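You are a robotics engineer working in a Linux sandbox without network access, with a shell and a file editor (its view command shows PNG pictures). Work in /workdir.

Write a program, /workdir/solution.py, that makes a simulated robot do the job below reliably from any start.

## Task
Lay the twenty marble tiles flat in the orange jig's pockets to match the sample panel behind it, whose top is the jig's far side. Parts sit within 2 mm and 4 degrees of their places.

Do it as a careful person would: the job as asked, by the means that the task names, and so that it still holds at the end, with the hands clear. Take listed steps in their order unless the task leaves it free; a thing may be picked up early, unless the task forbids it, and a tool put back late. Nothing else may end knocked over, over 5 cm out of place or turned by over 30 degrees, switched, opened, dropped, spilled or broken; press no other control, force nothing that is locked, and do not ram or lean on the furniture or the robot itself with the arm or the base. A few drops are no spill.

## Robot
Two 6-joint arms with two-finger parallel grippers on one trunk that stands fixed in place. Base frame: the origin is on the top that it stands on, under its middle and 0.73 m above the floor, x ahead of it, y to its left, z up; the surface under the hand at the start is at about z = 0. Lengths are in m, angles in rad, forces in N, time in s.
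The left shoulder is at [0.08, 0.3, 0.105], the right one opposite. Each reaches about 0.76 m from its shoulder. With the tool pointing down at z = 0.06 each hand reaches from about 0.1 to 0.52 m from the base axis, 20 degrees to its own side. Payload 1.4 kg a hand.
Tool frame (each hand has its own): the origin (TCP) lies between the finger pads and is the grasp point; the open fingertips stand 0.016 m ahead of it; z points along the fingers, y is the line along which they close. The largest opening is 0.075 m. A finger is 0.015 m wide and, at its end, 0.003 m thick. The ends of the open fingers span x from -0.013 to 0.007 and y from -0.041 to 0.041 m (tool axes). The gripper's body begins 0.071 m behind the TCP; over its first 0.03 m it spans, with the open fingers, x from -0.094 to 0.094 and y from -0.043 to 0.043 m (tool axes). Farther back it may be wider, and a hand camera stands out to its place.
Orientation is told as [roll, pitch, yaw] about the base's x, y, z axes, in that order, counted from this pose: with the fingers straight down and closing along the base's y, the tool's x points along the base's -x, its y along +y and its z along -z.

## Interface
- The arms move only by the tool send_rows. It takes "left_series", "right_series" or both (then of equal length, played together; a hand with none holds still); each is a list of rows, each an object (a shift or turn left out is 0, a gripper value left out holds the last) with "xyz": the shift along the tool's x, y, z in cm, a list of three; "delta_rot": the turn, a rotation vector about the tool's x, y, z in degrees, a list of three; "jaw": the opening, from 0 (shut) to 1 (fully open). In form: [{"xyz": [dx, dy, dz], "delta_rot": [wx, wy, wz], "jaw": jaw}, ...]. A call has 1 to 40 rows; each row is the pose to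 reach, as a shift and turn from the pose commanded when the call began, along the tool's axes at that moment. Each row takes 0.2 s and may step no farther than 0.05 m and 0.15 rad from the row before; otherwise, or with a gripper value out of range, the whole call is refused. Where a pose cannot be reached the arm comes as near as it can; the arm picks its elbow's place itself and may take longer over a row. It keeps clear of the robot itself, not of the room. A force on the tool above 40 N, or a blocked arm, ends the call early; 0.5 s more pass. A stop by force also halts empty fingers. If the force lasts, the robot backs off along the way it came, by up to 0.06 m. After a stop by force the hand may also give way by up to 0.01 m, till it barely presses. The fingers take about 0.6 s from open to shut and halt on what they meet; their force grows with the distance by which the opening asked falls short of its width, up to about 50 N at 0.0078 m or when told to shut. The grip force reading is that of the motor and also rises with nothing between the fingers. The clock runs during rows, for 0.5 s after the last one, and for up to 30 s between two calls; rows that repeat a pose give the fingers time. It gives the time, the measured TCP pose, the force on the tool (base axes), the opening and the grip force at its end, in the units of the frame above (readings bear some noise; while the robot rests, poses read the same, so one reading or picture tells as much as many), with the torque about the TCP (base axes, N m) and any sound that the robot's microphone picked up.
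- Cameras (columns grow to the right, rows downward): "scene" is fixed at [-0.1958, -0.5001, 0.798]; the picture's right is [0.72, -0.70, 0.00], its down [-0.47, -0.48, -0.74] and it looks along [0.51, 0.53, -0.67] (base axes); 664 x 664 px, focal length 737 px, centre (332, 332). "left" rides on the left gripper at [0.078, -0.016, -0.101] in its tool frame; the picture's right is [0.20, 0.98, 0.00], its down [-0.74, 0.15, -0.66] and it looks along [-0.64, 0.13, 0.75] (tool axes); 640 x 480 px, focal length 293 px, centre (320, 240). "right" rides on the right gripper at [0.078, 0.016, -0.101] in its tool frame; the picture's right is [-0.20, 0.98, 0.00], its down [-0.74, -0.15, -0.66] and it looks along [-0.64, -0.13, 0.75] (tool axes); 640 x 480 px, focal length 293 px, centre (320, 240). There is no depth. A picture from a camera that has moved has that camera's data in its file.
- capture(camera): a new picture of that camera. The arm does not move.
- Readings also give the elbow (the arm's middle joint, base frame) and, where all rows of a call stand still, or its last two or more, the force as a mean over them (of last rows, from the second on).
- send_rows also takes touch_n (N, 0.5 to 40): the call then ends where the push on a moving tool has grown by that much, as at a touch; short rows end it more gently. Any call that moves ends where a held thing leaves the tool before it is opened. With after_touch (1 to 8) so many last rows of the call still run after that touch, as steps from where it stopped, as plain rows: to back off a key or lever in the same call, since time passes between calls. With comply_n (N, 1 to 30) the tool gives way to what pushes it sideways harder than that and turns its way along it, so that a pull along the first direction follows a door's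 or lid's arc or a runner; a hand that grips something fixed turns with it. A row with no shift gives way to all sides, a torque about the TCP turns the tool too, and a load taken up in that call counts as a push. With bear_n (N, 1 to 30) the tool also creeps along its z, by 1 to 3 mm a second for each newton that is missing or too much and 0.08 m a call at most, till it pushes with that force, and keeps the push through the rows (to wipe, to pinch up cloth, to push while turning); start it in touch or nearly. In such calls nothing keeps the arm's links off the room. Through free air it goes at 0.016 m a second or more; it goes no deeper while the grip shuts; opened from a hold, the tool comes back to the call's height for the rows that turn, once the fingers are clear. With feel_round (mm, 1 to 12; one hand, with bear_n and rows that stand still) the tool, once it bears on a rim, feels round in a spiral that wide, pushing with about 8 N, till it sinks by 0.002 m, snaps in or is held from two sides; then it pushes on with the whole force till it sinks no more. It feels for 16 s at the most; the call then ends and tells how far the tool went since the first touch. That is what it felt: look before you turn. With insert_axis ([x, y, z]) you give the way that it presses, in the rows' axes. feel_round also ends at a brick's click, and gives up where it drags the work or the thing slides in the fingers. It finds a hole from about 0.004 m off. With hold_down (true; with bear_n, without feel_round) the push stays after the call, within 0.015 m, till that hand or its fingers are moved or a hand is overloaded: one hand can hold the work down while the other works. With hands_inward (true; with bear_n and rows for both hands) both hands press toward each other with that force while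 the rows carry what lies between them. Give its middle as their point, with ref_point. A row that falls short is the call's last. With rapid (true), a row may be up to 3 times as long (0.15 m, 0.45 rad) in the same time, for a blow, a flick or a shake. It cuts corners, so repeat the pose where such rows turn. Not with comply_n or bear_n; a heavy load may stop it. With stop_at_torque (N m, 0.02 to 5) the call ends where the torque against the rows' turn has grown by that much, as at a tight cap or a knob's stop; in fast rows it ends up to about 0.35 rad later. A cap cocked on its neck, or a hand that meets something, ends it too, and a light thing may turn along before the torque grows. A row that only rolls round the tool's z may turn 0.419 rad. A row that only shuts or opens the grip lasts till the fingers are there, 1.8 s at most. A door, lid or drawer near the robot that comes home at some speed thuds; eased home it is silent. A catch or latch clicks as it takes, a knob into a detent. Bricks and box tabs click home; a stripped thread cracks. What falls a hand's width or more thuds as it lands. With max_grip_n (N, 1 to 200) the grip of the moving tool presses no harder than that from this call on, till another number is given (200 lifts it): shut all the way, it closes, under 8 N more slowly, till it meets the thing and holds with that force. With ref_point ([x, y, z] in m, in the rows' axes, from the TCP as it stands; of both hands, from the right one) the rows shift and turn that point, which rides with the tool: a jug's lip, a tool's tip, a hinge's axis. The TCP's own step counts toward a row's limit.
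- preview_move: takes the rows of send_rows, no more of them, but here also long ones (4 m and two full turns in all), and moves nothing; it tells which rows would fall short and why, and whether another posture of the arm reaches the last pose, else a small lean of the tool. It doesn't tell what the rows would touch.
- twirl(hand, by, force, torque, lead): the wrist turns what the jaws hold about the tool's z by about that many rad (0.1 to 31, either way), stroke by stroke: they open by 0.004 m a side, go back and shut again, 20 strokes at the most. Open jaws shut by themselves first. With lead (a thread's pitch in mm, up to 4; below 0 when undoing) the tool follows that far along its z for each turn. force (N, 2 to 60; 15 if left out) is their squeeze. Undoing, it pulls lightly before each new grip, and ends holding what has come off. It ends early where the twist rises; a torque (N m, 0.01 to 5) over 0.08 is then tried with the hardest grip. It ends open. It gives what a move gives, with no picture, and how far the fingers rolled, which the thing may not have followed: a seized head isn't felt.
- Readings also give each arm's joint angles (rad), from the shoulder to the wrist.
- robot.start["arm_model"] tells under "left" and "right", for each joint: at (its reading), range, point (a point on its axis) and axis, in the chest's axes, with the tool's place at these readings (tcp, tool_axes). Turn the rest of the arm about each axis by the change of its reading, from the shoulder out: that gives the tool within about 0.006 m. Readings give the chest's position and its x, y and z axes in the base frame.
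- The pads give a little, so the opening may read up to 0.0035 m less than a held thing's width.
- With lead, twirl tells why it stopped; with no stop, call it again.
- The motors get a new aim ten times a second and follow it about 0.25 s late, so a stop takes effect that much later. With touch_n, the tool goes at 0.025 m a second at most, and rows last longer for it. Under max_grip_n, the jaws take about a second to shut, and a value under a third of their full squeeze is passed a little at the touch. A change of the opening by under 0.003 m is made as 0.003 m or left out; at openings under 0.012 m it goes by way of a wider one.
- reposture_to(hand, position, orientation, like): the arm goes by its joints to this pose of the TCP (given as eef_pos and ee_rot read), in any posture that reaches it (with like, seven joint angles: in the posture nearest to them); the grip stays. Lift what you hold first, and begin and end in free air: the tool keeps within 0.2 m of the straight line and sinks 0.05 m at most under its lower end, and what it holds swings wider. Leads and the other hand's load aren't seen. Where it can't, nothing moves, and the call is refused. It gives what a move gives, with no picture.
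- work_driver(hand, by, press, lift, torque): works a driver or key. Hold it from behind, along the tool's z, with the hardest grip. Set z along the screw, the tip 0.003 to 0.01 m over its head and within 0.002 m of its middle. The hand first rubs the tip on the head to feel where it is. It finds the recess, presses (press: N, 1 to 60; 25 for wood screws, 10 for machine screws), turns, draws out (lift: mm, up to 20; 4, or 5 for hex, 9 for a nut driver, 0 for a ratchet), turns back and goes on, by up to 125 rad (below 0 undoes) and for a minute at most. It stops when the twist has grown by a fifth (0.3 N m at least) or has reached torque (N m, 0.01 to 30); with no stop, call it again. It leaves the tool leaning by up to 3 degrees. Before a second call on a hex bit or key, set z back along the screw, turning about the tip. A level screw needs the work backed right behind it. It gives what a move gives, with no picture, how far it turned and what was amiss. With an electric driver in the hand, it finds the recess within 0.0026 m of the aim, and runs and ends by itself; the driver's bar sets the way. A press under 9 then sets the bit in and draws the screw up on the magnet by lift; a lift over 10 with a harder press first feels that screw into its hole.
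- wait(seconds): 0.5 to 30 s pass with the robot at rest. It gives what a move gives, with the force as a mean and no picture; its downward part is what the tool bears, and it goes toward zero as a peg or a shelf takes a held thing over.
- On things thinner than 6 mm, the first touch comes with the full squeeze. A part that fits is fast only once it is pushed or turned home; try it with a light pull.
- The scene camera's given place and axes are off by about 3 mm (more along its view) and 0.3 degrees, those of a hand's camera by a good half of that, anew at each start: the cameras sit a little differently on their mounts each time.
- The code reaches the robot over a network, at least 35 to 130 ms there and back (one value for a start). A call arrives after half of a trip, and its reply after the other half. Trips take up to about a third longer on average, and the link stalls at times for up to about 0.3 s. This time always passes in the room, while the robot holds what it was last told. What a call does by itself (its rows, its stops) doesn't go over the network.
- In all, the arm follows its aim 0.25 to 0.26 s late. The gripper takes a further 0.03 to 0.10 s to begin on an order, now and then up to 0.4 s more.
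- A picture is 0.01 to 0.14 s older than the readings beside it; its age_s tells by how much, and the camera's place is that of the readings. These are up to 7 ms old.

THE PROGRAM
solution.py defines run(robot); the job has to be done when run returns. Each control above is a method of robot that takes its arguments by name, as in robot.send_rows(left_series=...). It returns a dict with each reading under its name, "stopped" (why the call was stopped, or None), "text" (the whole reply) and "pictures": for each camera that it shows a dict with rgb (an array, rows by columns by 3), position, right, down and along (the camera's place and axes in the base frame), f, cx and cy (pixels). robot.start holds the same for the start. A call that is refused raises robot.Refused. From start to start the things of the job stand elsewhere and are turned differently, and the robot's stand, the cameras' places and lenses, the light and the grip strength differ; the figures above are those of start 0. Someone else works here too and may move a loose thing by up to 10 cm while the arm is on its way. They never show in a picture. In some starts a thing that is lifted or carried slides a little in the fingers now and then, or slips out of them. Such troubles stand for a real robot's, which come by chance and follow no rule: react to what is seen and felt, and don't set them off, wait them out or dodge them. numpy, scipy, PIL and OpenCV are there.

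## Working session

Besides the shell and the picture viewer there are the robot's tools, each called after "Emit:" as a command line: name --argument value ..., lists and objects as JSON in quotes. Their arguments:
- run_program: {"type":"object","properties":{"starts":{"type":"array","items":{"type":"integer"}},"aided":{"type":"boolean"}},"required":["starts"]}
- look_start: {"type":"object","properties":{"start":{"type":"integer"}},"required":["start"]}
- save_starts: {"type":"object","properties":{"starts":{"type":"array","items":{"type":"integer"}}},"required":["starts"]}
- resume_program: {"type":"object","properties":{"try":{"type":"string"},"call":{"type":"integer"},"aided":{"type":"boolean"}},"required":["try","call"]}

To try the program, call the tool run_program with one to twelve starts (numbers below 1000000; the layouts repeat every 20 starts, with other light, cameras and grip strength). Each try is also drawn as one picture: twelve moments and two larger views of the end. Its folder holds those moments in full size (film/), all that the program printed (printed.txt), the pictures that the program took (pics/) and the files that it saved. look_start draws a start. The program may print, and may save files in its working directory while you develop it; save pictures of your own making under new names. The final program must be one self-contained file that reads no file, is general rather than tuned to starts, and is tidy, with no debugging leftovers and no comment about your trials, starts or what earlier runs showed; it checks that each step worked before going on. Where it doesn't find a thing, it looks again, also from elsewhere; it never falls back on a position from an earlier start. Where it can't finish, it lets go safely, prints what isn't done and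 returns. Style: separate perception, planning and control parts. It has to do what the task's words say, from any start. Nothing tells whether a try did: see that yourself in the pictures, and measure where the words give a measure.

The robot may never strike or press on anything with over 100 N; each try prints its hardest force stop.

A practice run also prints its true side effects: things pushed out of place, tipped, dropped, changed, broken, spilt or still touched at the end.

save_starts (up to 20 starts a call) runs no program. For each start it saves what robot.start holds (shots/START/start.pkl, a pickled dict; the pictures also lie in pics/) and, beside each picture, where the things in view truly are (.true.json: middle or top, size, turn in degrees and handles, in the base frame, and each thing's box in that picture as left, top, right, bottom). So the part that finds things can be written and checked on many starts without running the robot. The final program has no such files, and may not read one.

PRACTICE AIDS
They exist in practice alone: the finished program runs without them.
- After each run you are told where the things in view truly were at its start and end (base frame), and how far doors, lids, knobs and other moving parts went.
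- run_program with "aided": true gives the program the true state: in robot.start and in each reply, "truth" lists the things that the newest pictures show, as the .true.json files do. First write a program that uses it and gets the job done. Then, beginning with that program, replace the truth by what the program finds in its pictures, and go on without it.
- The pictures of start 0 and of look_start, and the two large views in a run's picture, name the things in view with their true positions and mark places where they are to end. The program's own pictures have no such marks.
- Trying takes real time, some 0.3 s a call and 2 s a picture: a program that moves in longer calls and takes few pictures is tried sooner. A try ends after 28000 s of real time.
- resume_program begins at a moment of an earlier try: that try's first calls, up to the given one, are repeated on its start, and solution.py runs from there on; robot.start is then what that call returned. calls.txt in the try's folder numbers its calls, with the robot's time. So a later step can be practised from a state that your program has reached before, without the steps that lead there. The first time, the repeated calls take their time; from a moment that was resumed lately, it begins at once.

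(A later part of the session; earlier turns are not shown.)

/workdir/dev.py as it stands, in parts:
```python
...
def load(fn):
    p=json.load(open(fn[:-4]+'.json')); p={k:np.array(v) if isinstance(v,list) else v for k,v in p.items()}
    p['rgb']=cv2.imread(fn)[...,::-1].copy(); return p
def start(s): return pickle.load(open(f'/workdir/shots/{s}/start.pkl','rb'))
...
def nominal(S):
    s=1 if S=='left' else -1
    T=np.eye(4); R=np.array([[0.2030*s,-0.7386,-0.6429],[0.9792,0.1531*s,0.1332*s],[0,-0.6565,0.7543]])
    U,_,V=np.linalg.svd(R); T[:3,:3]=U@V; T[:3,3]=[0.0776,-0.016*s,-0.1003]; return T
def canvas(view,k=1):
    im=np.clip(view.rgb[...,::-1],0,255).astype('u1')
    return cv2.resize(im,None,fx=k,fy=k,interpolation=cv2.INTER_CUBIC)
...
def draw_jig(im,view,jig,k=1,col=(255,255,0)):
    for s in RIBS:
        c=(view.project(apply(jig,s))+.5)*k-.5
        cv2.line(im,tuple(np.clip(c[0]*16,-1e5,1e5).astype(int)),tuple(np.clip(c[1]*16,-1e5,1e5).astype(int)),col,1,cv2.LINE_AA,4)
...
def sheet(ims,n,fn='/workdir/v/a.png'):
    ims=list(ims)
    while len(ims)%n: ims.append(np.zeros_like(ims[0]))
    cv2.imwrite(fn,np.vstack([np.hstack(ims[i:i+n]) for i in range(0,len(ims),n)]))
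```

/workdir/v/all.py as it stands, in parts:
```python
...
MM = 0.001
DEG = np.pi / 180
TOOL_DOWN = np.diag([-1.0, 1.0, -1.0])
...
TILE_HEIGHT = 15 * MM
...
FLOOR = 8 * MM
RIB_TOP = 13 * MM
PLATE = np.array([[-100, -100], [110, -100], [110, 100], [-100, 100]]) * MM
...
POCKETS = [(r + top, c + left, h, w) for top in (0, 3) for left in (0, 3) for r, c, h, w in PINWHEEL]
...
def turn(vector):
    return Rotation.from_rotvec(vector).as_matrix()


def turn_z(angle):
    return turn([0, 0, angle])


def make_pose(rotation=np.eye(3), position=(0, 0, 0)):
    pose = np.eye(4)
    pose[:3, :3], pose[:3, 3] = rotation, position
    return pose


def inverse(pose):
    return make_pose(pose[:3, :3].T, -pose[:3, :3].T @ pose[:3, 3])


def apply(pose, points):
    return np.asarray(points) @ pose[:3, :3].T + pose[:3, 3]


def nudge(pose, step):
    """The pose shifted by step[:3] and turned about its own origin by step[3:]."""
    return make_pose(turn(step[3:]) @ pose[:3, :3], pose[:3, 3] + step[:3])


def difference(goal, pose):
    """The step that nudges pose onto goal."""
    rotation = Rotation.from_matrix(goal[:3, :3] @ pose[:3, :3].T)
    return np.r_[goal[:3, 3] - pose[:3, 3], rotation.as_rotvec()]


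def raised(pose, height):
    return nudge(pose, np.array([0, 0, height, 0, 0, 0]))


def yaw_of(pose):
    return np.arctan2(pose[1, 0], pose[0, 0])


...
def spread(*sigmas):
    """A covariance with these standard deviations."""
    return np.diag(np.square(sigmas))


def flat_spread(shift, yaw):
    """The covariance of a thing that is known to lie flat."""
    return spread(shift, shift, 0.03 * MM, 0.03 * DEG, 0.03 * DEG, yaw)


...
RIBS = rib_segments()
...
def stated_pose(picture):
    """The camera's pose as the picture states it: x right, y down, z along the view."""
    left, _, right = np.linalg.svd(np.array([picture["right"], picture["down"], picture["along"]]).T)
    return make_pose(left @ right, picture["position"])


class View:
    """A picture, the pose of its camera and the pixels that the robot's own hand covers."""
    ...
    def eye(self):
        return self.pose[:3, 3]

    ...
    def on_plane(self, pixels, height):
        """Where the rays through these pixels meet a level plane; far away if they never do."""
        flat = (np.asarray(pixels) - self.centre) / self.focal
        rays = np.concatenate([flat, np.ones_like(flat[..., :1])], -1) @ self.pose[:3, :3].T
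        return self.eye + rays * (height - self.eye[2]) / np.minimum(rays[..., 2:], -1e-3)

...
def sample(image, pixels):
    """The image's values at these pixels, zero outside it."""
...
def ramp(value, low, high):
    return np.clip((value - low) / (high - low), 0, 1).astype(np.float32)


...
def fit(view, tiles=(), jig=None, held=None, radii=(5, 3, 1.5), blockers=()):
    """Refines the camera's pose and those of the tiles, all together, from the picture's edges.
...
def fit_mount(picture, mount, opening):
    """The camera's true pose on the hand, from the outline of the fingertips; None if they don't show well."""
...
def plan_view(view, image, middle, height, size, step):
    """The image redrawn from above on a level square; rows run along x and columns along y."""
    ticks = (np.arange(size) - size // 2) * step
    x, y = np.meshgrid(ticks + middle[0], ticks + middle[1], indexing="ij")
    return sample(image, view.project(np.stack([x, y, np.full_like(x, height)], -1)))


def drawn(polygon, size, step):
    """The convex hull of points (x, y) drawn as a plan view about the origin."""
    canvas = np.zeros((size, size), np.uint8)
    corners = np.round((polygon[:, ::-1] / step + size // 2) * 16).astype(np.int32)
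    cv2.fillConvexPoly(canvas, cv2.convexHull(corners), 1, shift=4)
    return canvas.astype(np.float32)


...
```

```bash
cd /workdir && cat > parts/a_kin.py <<'E'

# ---- The arms ------------------------------------------------------------------------

ARM_BASES = {"left": np.array([0.06, 0.3, 0.105]), "right": np.array([0.06, -0.3, 0.105])}
SHOULDER_OFFSET, UPPER_ARM, FOREARM, WRIST_LINK = 0.02, 0.264, np.array([0.245, 0.06]), 0.074
WRIST_IN_TOOL = np.array([-0.044, 0, -0.1662])
JOINT_RANGES = np.array([[-2.0, 2.0], [-1.536, 2.059], [0.035, 3.054], [-1.536, 1.536], [-1.536, 1.536], [-2.059, 2.059]])


def joint_angles(side, pose):
    """The joint angles that give this tool pose; not numbers where it is out of reach."""
    wrist = apply(pose, WRIST_IN_TOOL) - ARM_BASES[side]
    swing = np.arctan2(wrist[1], wrist[0])
    rest = turn_z(-swing) @ pose[:3, :3] @ TOOL_DOWN
    lean, roll, twist = np.arctan2(rest[0, 2], rest[2, 2]), -np.arcsin(rest[1, 2]), np.arctan2(rest[1, 0], rest[1, 1])
    out = np.hypot(*wrist[:2]) - SHOULDER_OFFSET + WRIST_LINK * np.sin(lean)
    up = wrist[2] + WRIST_LINK * np.cos(lean)
    span, forearm = np.hypot(out, up), np.hypot(*FOREARM)
    if not abs(UPPER_ARM - forearm) < span < UPPER_ARM + forearm:
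        return np.full(6, np.nan)
    shoulder = np.arctan2(out, up) - np.arccos((UPPER_ARM ** 2 + span ** 2 - forearm ** 2) / (2 * UPPER_ARM * span))
    elbow = np.arccos((span ** 2 - UPPER_ARM ** 2 - forearm ** 2) / (2 * UPPER_ARM * forearm)) + np.arctan2(*FOREARM[::-1])
    return np.array([swing, shoulder, elbow, lean + np.pi - shoulder - elbow, roll, twist])


def joint_axes(side, angles):
    """A point on each joint's axis, the axes, and the tool's pose at these joint angles."""
    swing, shoulder, elbow, wrist, roll, twist = angles
    plane = turn_z(swing)

    def along(angle):
        return plane @ [np.sin(angle), 0, np.cos(angle)]

    lean = shoulder + elbow + wrist - np.pi
    links = [ARM_BASES[side], SHOULDER_OFFSET * plane[:, 0], UPPER_ARM * along(shoulder),
             np.hypot(*FOREARM) * along(shoulder + elbow - np.arctan2(*FOREARM[::-1])), -WRIST_LINK * along(lean), np.zeros(3)]
    points = np.cumsum(links, axis=0)
    rolled = plane @ turn([0, lean, 0]) @ turn([roll, 0, 0])
    rotation = rolled @ turn_z(twist) @ TOOL_DOWN
    axes = np.array([plane[:, 2], plane[:, 1], plane[:, 1], plane[:, 1], rolled[:, 0], rolled[:, 2]])
    return points, axes, make_pose(rotation, points[5] - rotation @ WRIST_IN_TOOL)


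def joint_margin(side, pose):
    """How far the tightest joint is from its stop; below zero where the pose is out of reach."""
    angles = joint_angles(side, pose)
    return np.nan_to_num(np.minimum(angles - JOINT_RANGES[:, 0], JOINT_RANGES[:, 1] - angles), nan=-1.0).min()


def carried_step(start, end):
    """The matrix that turns a nudge about one point into the same motion as a nudge about another."""
    matrix = np.eye(6)
    matrix[:3, 3:] = np.cross(np.eye(3), end - start).T
    return matrix
E
cat > parts/c_calib.py <<'E'

# ---- Where the hands truly are -------------------------------------------------------

class Calibration:
    """A Kalman filter for the error between a hand's read pose and its true one.

    The state holds the joints' offsets, their sag under gravity, offsets of the arm's base and of the
    tool, the play of the first joint, and a local remainder that fades as the arm moves on.
    """

    LOCAL = slice(-6, None)
    LOCAL_SPREAD = spread(1.2 * MM, 1.2 * MM, 1.0 * MM, 0.2 * DEG, 0.2 * DEG, 0.2 * DEG)
    STEP_SPREAD = spread(0.25 * MM, 0.25 * MM, 0.2 * MM, 0.06 * DEG, 0.06 * DEG, 0.06 * DEG)
    PLAY = 0.0022

    def __init__(self, side, read):
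        self.side, self.read, self.slack = side, read, 0.0
        self.covariance = spread(*[1.5 * DEG] * 6, 0.04, 0.04, 0.08, 0.08, 8 * MM, 8 * MM, 2 * MM, 0.3 * DEG, 0.3 * DEG, 0.3 * DEG,
                                 *[1.5 * MM] * 3, *[0.5 * DEG] * 3, 0.5, *np.sqrt(np.diag(self.LOCAL_SPREAD)))
        self.state = np.zeros(len(self.covariance))
        self.state[-7] = 1.0

    def slopes(self, read, slack):
        points, axes, _ = joint_axes(self.side, np.nan_to_num(joint_angles(self.side, read)))
        joints = np.c_[np.cross(axes, read[:3, 3] - points), axes].T
        weight = apply(read, WRIST_IN_TOOL * [0.6, 0, 0.6])
        torques = np.sum(axes * np.cross(weight - points, [0, 0, -1]), axis=1)
        return np.c_[joints, (joints * torques)[:, 1:5], carried_step(ARM_BASES[self.side], read[:3, 3]),
                     np.kron(np.eye(2), read[:3, :3]), joints[:, 0] * slack, np.eye(6)]

    def slack_at(self, read):
        swung = joint_angles(self.side, read)[0] - joint_angles(self.side, self.read)[0]
        return np.clip(self.slack - np.nan_to_num(swung), -self.PLAY, self.PLAY)

    def fading(self, read):
        step = difference(read, self.read)
        return np.exp(-np.linalg.norm(step[:3]) / 0.25 - np.linalg.norm(step[3:]) / 2.0)

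    def error_at(self, read):
        state = self.state.copy()
        state[self.LOCAL] *= self.fading(read)
        return self.slopes(read, self.slack_at(read)) @ state

    def true_pose(self, read):
        return nudge(read, self.error_at(read))

    def read_pose(self, true):
        """The pose that will be read when the hand truly stands at this one."""
        read = true
        for _ in range(4):
            read = nudge(true, -self.error_at(read))
        return read

    def follow(self, read):
        """Takes note that the hand has moved."""
        keep = np.ones(len(self.state))
        keep[self.LOCAL] = self.fading(read)
        self.state *= keep
        self.covariance *= np.outer(keep, keep)
        self.covariance[self.LOCAL, self.LOCAL] += (1 - keep[-1] ** 2) * self.LOCAL_SPREAD + self.STEP_SPREAD
        self.slack, self.read = self.slack_at(read), read

    def expect(self, mount):
        """The camera's likely pose, its covariance and how it depends on the state."""
        tool = self.true_pose(self.read)
        camera = tool @ mount
        slopes = carried_step(tool[:3, 3], camera[:3, 3]) @ self.slopes(self.read, self.slack)
        return camera, slopes @ self.covariance @ slopes.T, slopes

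    def learn(self, mount, view):
        """Takes over the camera pose that a fit has drawn from the expected one and a picture."""
        camera, covariance, slopes = self.expect(mount)
        gain = self.covariance @ slopes.T @ np.linalg.inv(covariance)
        for _ in range(3):
            self.state += gain @ difference(view.pose, self.true_pose(self.read) @ mount)
        self.covariance -= gain @ (covariance - view.covariance) @ gain.T
        self.covariance = (self.covariance + self.covariance.T) / 2
E
cat > t6.py <<'E'
from dev import *
F=pickle.load(open('v/fit004b.pkl','rb'))
d=start(17); mount,_=fit_mount(d['pictures']['left'],nominal('left'),.075)
cal=None
for fn,T0,T in F:
    read=T0@inverse(nominal('left'))
    q=joint_angles('left',read); assert np.abs(difference(joint_axes('left',q)[2],read)).max()<1e-6
    cal=cal or Calibration('left',read)
    cal.follow(read); cam,C,_=cal.expect(mount)
    e=difference(raised(T,.005),cam); Rm=spread(*[.15*MM]*3,*[.0008]*3); K=C@np.linalg.inv(C+Rm)
    class v: pose=nudge(cam,K@e); covariance=C-K@C
    cal.learn(mount,v)
    et=carried_step(cam[:3,3],read[:3,3])@e
    print(fn[-12:-9],(read[:3,3]*1000).round(),'innov tcp',et*1000,'chi',round(float(np.sqrt(e@np.linalg.solve(C+Rm,e)/6)),2),round(cal.slack*1000,1))
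print(cal.state*1000)
E
python3 t6.py | awk 'NR<8 || NR%3==0 || NR>50'
```

```text
007 [329.  28.  51.] innov tcp [  5.84 -10.54  -0.51 -13.97 -43.06  -7.81] chi 0.62 0.0
011 [329.  28.  51.] innov tcp [ 0.1   0.04 -0.    0.11  0.    0.55] chi 0.19 -0.4
013 [330.  29.  51.] innov tcp [ 0.57  0.74 -0.17 -0.33 -0.22  2.85] chi 0.88 -2.2
015 [331.  29.  51.] innov tcp [ 0.01  0.21 -0.11  0.01  0.16 -0.06] chi 0.28 -2.1
018 [333.  29.  52.] innov tcp [-0.02 -0.25 -0.29  0.16  0.41  0.47] chi 0.49 -2.2
020 [334.  28.  51.] innov tcp [ 0.37  0.44  0.2  -0.05 -0.7   0.94] chi 0.74 -2.2
022 [334.  28.  51.] innov tcp [-0.17 -0.12  0.02  0.01  0.13 -0.28] chi 0.25 -2.2
026 [335.  28.  51.] innov tcp [ 0.38 -0.14  0.    0.24 -0.13  0.66] chi 0.53 -1.7
033 [332.  29.  48.] innov tcp [ 0.25  0.34  0.08  0.11 -0.52  0.74] chi 0.45 1.9
040 [330.  29.  48.] innov tcp [ 0.    0.05 -0.08  0.04  0.01  0.05] chi 0.12 2.2
046 [330.  29.  50.] innov tcp [-0.15 -0.02  0.24 -0.11 -0.1  -0.53] chi 0.4 0.8
053 [329.  32.  48.] innov tcp [ 0.1  -0.13  0.01  0.19 -0.43 -0.05] chi 0.21 -1.9
059 [329.  34.  48.] innov tcp [ 0.06  0.46  0.15  0.33 -0.2   0.45] chi 0.56 -2.2
066 [330.  32.  49.] innov tcp [-0.26  0.27  0.14 -0.04 -0.46  0.68] chi 0.48 0.6
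073 [331.  30.  51.] innov tcp [ 0.12  0.05 -0.18 -0.08  0.05  0.14] chi 0.28 2.2
079 [330.  28.  51.] innov tcp [-0.06 -0.13  0.04 -0.01  0.03 -0.03] chi 0.18 1.0
086 [330.  29.  51.] innov tcp [ 0.    0.01 -0.09 -0.02  0.09 -0.14] chi 0.14 0.0
092 [329.  29.  52.] innov tcp [-0.15  0.21  0.23 -0.25 -0.25 -0.85] chi 0.53 0.6
099 [330.  29.  53.] innov tcp [ 0.14 -0.04  0.14  0.43 -0.11 -0.65] chi 0.32 0.4
106 [330.  29.  52.] innov tcp [-0.17  0.1  -0.04 -0.06  0.11  0.59] chi 0.27 -0.5
112 [330.  29.  49.] innov tcp [ 0.18 -0.08  0.09 -0.13  0.04 -0.31] chi 0.26 -0.2
120 [347.  23.  42.] innov tcp [ 0.69  0.02 -0.19  8.4  -2.96  0.78] chi 0.58 2.2
124 [345.  59.  53.] innov tcp [-1.33 -0.08 -0.33 -1.54  2.74  0.24] chi 0.43 2.2
128 [290.  68.  40.] innov tcp [-0.52  0.88  0.09 -2.21  0.61 -1.7 ] chi 0.35 2.2
132 [339.  24.  53.] innov tcp [ 0.68  0.76 -0.07  2.53 -3.26  4.28] chi 0.61 -2.2
135 [352.  52.  58.] innov tcp [ 0.14 -0.7  -0.31 -1.71  1.13  0.26] chi 0.44 2.2
139 [352.  51.  59.] innov tcp [-0.41 -0.26  0.24  1.52 -0.53 -1.33] chi 0.46 -2.2
143 [354.  41.  50.] innov tcp [ 0.27 -0.1   0.16 -0.37 -0.83 -0.08] chi 0.14 -2.2
147 [323.  47.  48.] innov tcp [-0.03  0.52 -0.13  1.61 -1.07  1.45] chi 0.3 2.2
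150 [324.  70.  45.] innov tcp [ 0.2  -0.33  0.13 -2.31  0.06 -1.11] chi 0.34 -2.2
154 [362.  19.  67.] innov tcp [ 0.22  0.16 -0.1   1.92 -0.32  2.36] chi 0.37 2.2
157 [304.  36.  63.] innov tcp [ 0.25  0.46 -0.36  0.39 -0.52 -0.01] chi 0.24 2.2
161 [307.   9.  58.] innov tcp [ 0.02 -0.44 -0.3   0.75 -1.09 -2.23] chi 0.5 2.2
164 [308.  75.  49.] innov tcp [-0.3  -0.01  0.04 -1.09 -0.74  1.6 ] chi 0.26 -2.2
168 [328.  76.  55.] innov tcp [ 0.3   0.26  0.27 -1.32  1.95  0.81] chi 0.57 -2.2
171 [378.  76.  54.] innov tcp [-0.05 -0.45 -0.01 -0.64  0.1  -1.51] chi 0.25 -2.2
175 [361.  34.  62.] innov tcp [ 0.4  -0.06 -0.02  1.15  1.07  0.47] chi 0.31 2.2
178 [302.  57.  66.] innov tcp [-0.1   0.63 -0.03  0.2  -0.3  -1.26] chi 0.27 2.2
182 [378.  77.  46.] innov tcp [-0.16 -0.33  0.09 -1.22  0.45  0.22] chi 0.18 -2.2
185 [364.  40.  47.] innov tcp [ 0.09  0.39 -0.09 -0.04 -0.34  0.81] chi 0.26 2.2
189 [337.  35.  66.] innov tcp [ 0.46 -0.12  0.05  0.78 -0.94  0.56] chi 0.21 -2.2
192 [345.   3.  62.] innov tcp [ 0.19  0.07 -0.15  1.06 -0.03  0.14] chi 0.24 2.2
195 [375.   5.  66.] innov tcp [-0.2  -0.27  0.02 -0.62 -0.59 -0.69] chi 0.19 -0.6
199 [328.  76.  57.] innov tcp [ 0.08  0.39  0.14 -0.75  0.15  0.13] chi 0.18 -2.2
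202 [310.  11.  48.] innov tcp [ 0.03  0.28 -0.45  1.14 -1.41  0.89] chi 0.29 2.2
206 [362.  44.  49.] innov tcp [ 0.1  -0.23  0.16 -1.38  1.44  0.54] chi 0.33 -2.2
209 [375.  28.  58.] innov tcp [ 0.03 -0.54 -0.24 -0.19  0.22 -1.53] chi 0.31 -2.2
212 [305.  32.  65.] innov tcp [ 0.09  0.05 -0.43  1.02 -1.84  1.97] chi 0.39 2.2
216 [362.   0.  52.] innov tcp [ 0.06 -0.04  0.11 -0.21  0.59 -1.61] chi 0.22 -2.2
219 [314.  54.  66.] innov tcp [-0.27 -0.2   0.16  0.49 -0.54  1.99] chi 0.35 -2.2
222 [325.  35.  55.] innov tcp [ 0.31  0.5   0.03 -1.18  0.55 -0.04] chi 0.28 2.2
226 [319.  22.  63.] innov tcp [ 0.13  0.01 -0.53  1.21 -0.37  0.65] chi 0.32 2.2
229 [379.  26.  47.] innov tcp [ 0.08 -0.17  0.14 -1.29 -0.12 -1.13] chi 0.27 -2.2
232 [350.  77.  66.] innov tcp [ 0.47  0.7   0.4  -0.03  0.34  3.6 ] chi 0.58 -2.2
236 [303.  53.  60.] innov tcp [ 1.04  0.98 -0.09 -0.44  0.63  2.73] chi 0.58 -2.2
239 [372.  45.  59.] innov tcp [-0.05 -0.13 -0.06  0.66 -0.37  0.25] chi 0.1 -2.2
242 [298.  78.  56.] innov tcp [ 0.16  0.29  0.11 -0.42 -0.89  2.21] chi 0.32 -0.4
[ -6.65  -4.49  -2.12 -42.51  17.12   1.74  13.22   2.71  48.78  85.5   -2.36  -3.15  -0.12   1.82  -5.35  -0.27  -0.47   0.12  -0.38   0.22   7.38  -0.37 906.92   0.32   0.4    0.08  -0.12  -0.81
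   2.66]
```

```bash
cd /workdir && cat > parts/b_qjig.py <<'E'


def match_jig(view, middle, reach, yaws):
    """The jig's pose within reach of middle that best explains the orange plate and its ribs, and a score."""
    step, size = 2 * MM, 171
    orange = cv2.morphologyEx(view.colours["orange"], cv2.MORPH_CLOSE, np.ones((5, 5))) * view.clear
    grey = np.clip(view.rgb[..., 1], 0, 255).astype(np.uint8)
    ridges = cv2.GaussianBlur(ramp(view.rgb[..., 1] - cv2.medianBlur(grey, 7), 2, 14) * orange, (0, 0), 1.2)
    span = size + 2 * int(reach / step)
    orange, wood = (plan_view(view, image, middle, FLOOR, span, step) for image in (orange, view.colours["wood"] * view.clear))
    ridges = cv2.GaussianBlur(plan_view(view, ridges, middle, RIB_TOP, span, step), (0, 0), 0.8)
    best = None, 0.0
    for yaw in yaws:
        flat = turn_z(yaw)[:2, :2]
        plate = drawn(PLATE @ flat.T, size, step)
        ring = cv2.dilate(plate, np.ones((17, 17))) - plate
        ribs = np.zeros((size, size), np.uint8)
        cv2.polylines(ribs, list(np.round(((RIBS[..., :2] @ flat.T)[..., ::-1] / step + size // 2) * 16).astype(np.int32)),
                      False, 255, 1, cv2.LINE_AA, 4)
        ribs = ribs.astype(np.float32) / ribs.sum() - plate / plate.sum()
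        score = (cv2.matchTemplate(orange, (plate - 2 * ring) / plate.sum(), cv2.TM_CCORR)
                 - cv2.matchTemplate(wood, plate / plate.sum(), cv2.TM_CCORR) + 2 * cv2.matchTemplate(ridges, ribs, cv2.TM_CCORR))
        at = np.unravel_index(score.argmax(), score.shape)
        if score[at] > best[1]:
            best = make_pose(turn_z(yaw), [*(middle + (np.array(at) - len(score) // 2) * step), 0]), score[at]
    return best


def find_jig(view):
    """The jig's pose from a camera whose own pose is trusted, or None; also how many rib points bore it out."""
    jig, _ = match_jig(view, np.array([0.35, 0.0]), 0.4, np.arange(-45, 45, 3) * DEG)
    if jig is None:
        return None, 0
    trial = copy.copy(view)
    slopes = carried_step(jig[:3, 3], view.eye)
    trial.covariance = slopes @ flat_spread(4 * MM, 2 * DEG) @ slopes.T
    ribs_seen = fit(trial, jig=jig, radii=(4, 3, 2, 1.5))
    jig = view.pose @ inverse(trial.pose) @ jig
    return make_pose(turn_z(yaw_of(jig)), [*jig[:2, 3], 0]), ribs_seen * (trial.support > 0.3)


def cells_of(pocket):
    row, column, rows, columns = pocket
    return np.array([(c + 0.5, r + 0.5) for r in range(row, row + rows) for c in range(column, column + columns)])


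def read_panel(view, jig):
    """Each pocket's colour on the sample panel, or None where the panel doesn't show plainly.

    The four small tiles fix the panel's grid in the picture; every cell is then read at several points.
    """
    colours = view.colours
    warm = np.maximum(np.maximum(colours["red"], colours["orange"]), colours["yellow"]) * view.clear
    _, _, stats, centres = cv2.connectedComponentsWithStats(cv2.morphologyEx((warm > 0.5).astype(np.uint8), cv2.MORPH_CLOSE, np.ones((3, 3))))
    behind = apply(inverse(jig), view.on_plane(centres, TILE_HEIGHT))[:, 0] > PLATE[:, 0].max() + 0.03
    spots = centres[behind & (stats[:, cv2.CC_STAT_AREA] > 40) & (stats[:, cv2.CC_STAT_AREA] < 5000)][:16]
    squares = np.float32([cells_of(pocket)[0] for pocket in POCKETS if pocket[2:] == (1, 1)])
    probes = np.array([[0, 0], [0.25, 0.25], [0.25, -0.25], [-0.25, 0.25], [-0.25, -0.25]])
    upright = make_pose(position=apply(jig, [0.25, 0, 0.1])) @ make_pose(jig[:3, :3])
    best = None, 0.55
    for chosen in itertools.combinations(spots, 4):
        eye = apply(inverse(upright), view.eye)
        rays = np.c_[(np.array(chosen) - view.centre) / view.focal, np.ones(4)] @ (upright[:3, :3].T @ view.pose[:3, :3]).T
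        hits = eye - rays * eye[0] / np.maximum(rays[:, :1], 1e-3)
        order = sorted(range(4), key=lambda k: -hits[k, 2])
        order = sorted(order[:2], key=lambda k: -hits[k, 1]) + sorted(order[2:], key=lambda k: -hits[k, 1])
        mapping = cv2.getPerspectiveTransform(squares, np.float32(chosen)[order])
        pattern, worst = [], 1.0
        for pocket in POCKETS:
            pixels = cv2.perspectiveTransform((cells_of(pocket)[:, None] + probes).reshape(1, -1, 2), mapping)[0]
            shares = {name: sample(colours[name] * view.clear, pixels).mean() for name in ("green", "white", "yellow")}
            if pocket[2:] == (1, 1):
                shares = {"yellow": shares["yellow"], "red": sample(warm, pixels).mean() - shares["yellow"]}
            else:
                del shares["yellow"]
            pattern.append(max(shares, key=shares.get))
            worst = min(worst, shares[pattern[-1]])
            if worst < best[1]:
                break
        else:
            best = pattern, worst
    return best
E
cat > t7.py <<'E'
from dev import *
ims=[]
for s in range(20):
    p=start(s)['pictures']['scene']
    v=View(p,stated_pose(p),None); t0=time.process_time()
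    jig,n=find_jig(v); t1=time.process_time()
    pat,q=read_panel(v,jig)
    print(s,jig[:2,3]*1000,round(np.degrees(yaw_of(jig)),2),n,round(t1-t0,2),round(time.process_time()-t1,2),pat and ''.join(c[0] for c in pat),round(q,2))
    im=canvas(v); draw_jig(im,v,jig); ims.append(cv2.resize(im,None,fx=.6,fy=.6,interpolation=cv2.INTER_AREA))
sheet(ims,5)
E
python3 t7.py
```

```text
Traceback (most recent call last):
  File "/workdir/t7.py", line 6, in <module>
    jig,n=find_jig(v); t1=time.process_time()
          ~~~~~~~~^^^
  File "/workdir/v/all.py", line 666, in find_jig
    jig, _ = match_jig(view, np.array([0.35, 0.0]), 0.4, np.arange(-45, 45, 3) * DEG)
             ~~~~~~~~~^^^^^^^^^^^^^^^^^^^^^^^^^^^^^^^^^^^^^^^^^^^^^^^^^^^^^^^^^^^^^^^
  File "/workdir/v/all.py", line 657, in match_jig
    - cv2.matchTemplate(wood, plate / plate.sum(), cv2.TM_CCORR) + 2 * cv2.matchTemplate(ridges, ribs, cv2.TM_CCORR))
                                                                       ~~~~~~~~~~~~~~~~~^^^^^^^^^^^^^^^^^^^^^^^^^^^^
cv2.error: OpenCV(4.12.0) /io/opencv/modules/imgproc/src/templmatch.cpp:1168: error: (-215:Assertion failed) (depth == CV_8U || depth == CV_32F) && type == _templ.type() && _img.dims() <= 2 in function 'matchTemplate'
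```

View /workdir/v/a.png

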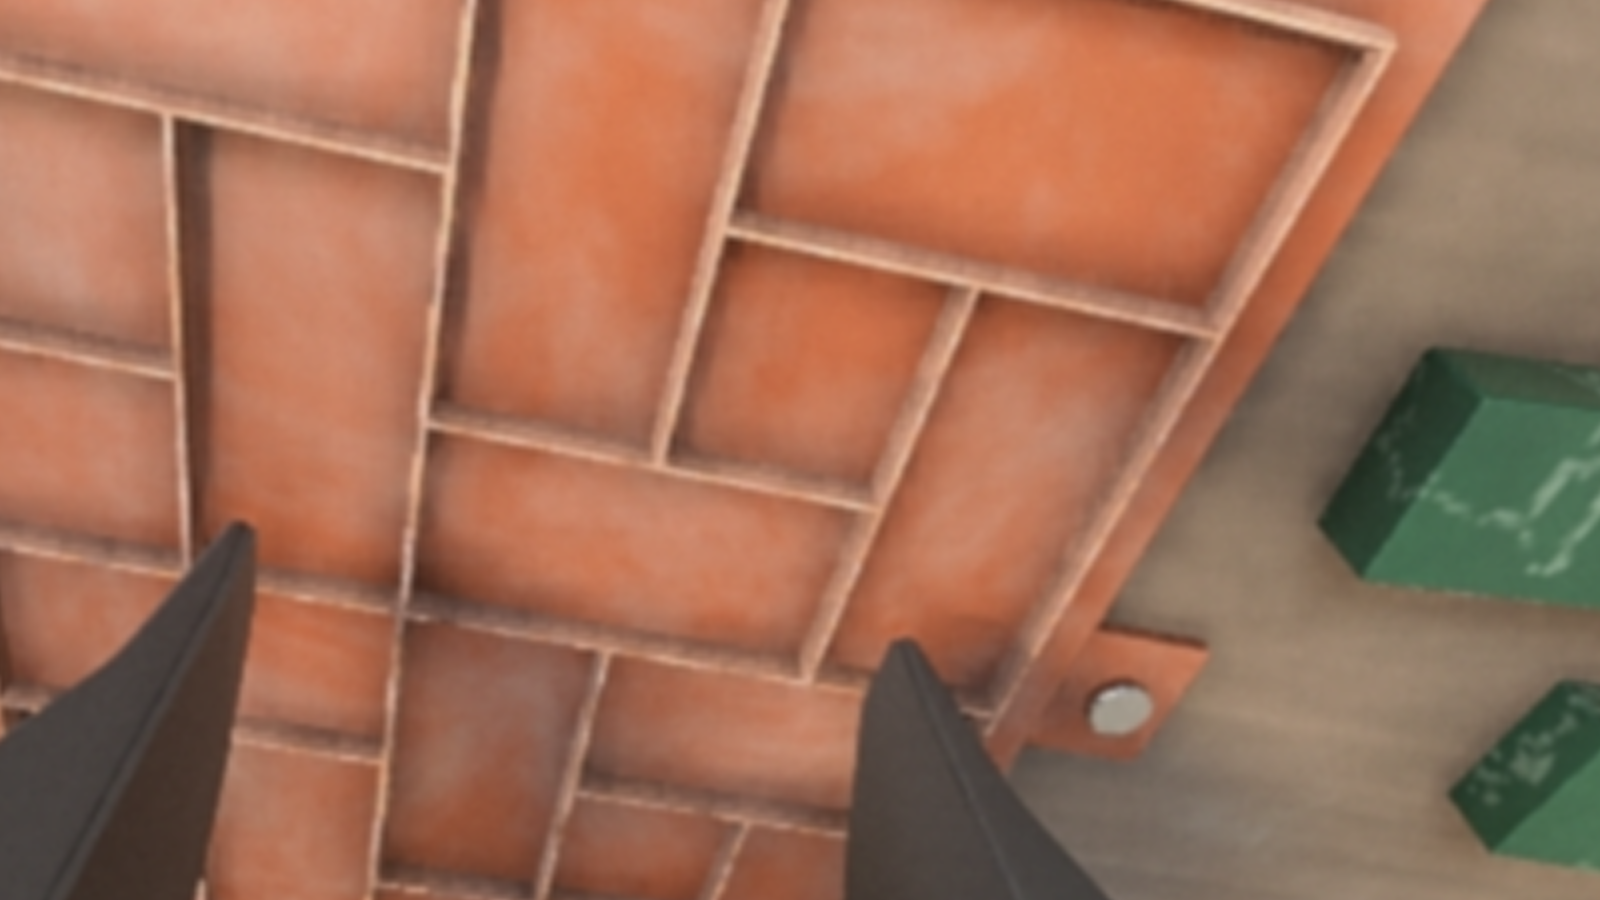

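```bash
cd /workdir && sed -i 's|ribs = ribs.astype(np.float32) / ribs.sum() - plate / plate.sum()|ribs = np.float32(ribs / ribs.sum()) - plate / plate.sum()|' parts/b_qjig.py && rm v/a.png; python3 t7.py
```

```text
0 [345.4   52.42] 0.3 88 0.43 0.01 wwwwrggggyggggywwwwr 0.87
1 [347.4  -51.93] 0.14 60 0.37 0.04 wwwwrggggyggggywwwwr 1.0
2 [351.21 147.03] -0.02 125 0.36 0.01 wwwwrggggyggggywwwwr 1.0
3 [348.03  52.  ] 0.05 61 0.36 0.02 None 0.55
4 [342.47 151.51] 0.05 100 0.36 0.01 wwwwrggggyggggywwwwr 1.0
5 [348.69 -53.51] 0.01 61 0.37 0.03 wwwwrggggyggggywwwwr 1.0
6 [340.05  56.1 ] 0.18 39 0.36 0.03 wwwwrggggyggggywwwwr 0.78
7 [304.75 102.78] -0.19 128 0.37 0.01 wwwwrggggyggggywwwwr 1.0
8 [348.86   0.41] -0.03 87 0.36 0.05 None 0.55
9 [353.07 -10.78] -0.21 33 0.37 0.04 wwwwrggggyggggywwwwr 0.99
10 [347.12 244.03] 0.03 93 0.34 0.04 wwwwrggggyggggywwwwr 1.0
11 [340.61 242.58] -0.57 84 0.34 0.01 wwwwrggggyggggywwwwr 1.0
12 [344.48 144.85] -0.07 66 0.36 0.01 wwwwrggggyggggywwwwr 1.0
13 [345.43  44.46] -0.13 133 0.35 0.01 None 0.55
14 [347.   -53.19] -0.05 22 0.35 0.1 None 0.55
15 [340.77  51.35] -2.44 0 0.35 0.0 None 0.55
16 [344.23  56.44] 0.18 119 0.35 0.01 wwwwrggggyggggywwwwr 0.82
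17 [355.21  -4.1 ] -0.2 134 0.35 0.01 wwwwrggggyggggywwwwr 1.0
18 [355.69  49.57] -0.05 83 0.35 0.03 None 0.55
19 [349.85 147.11] -0.06 66 0.35 0.04 wwwwrggggyggggywwwwr 1.0
```

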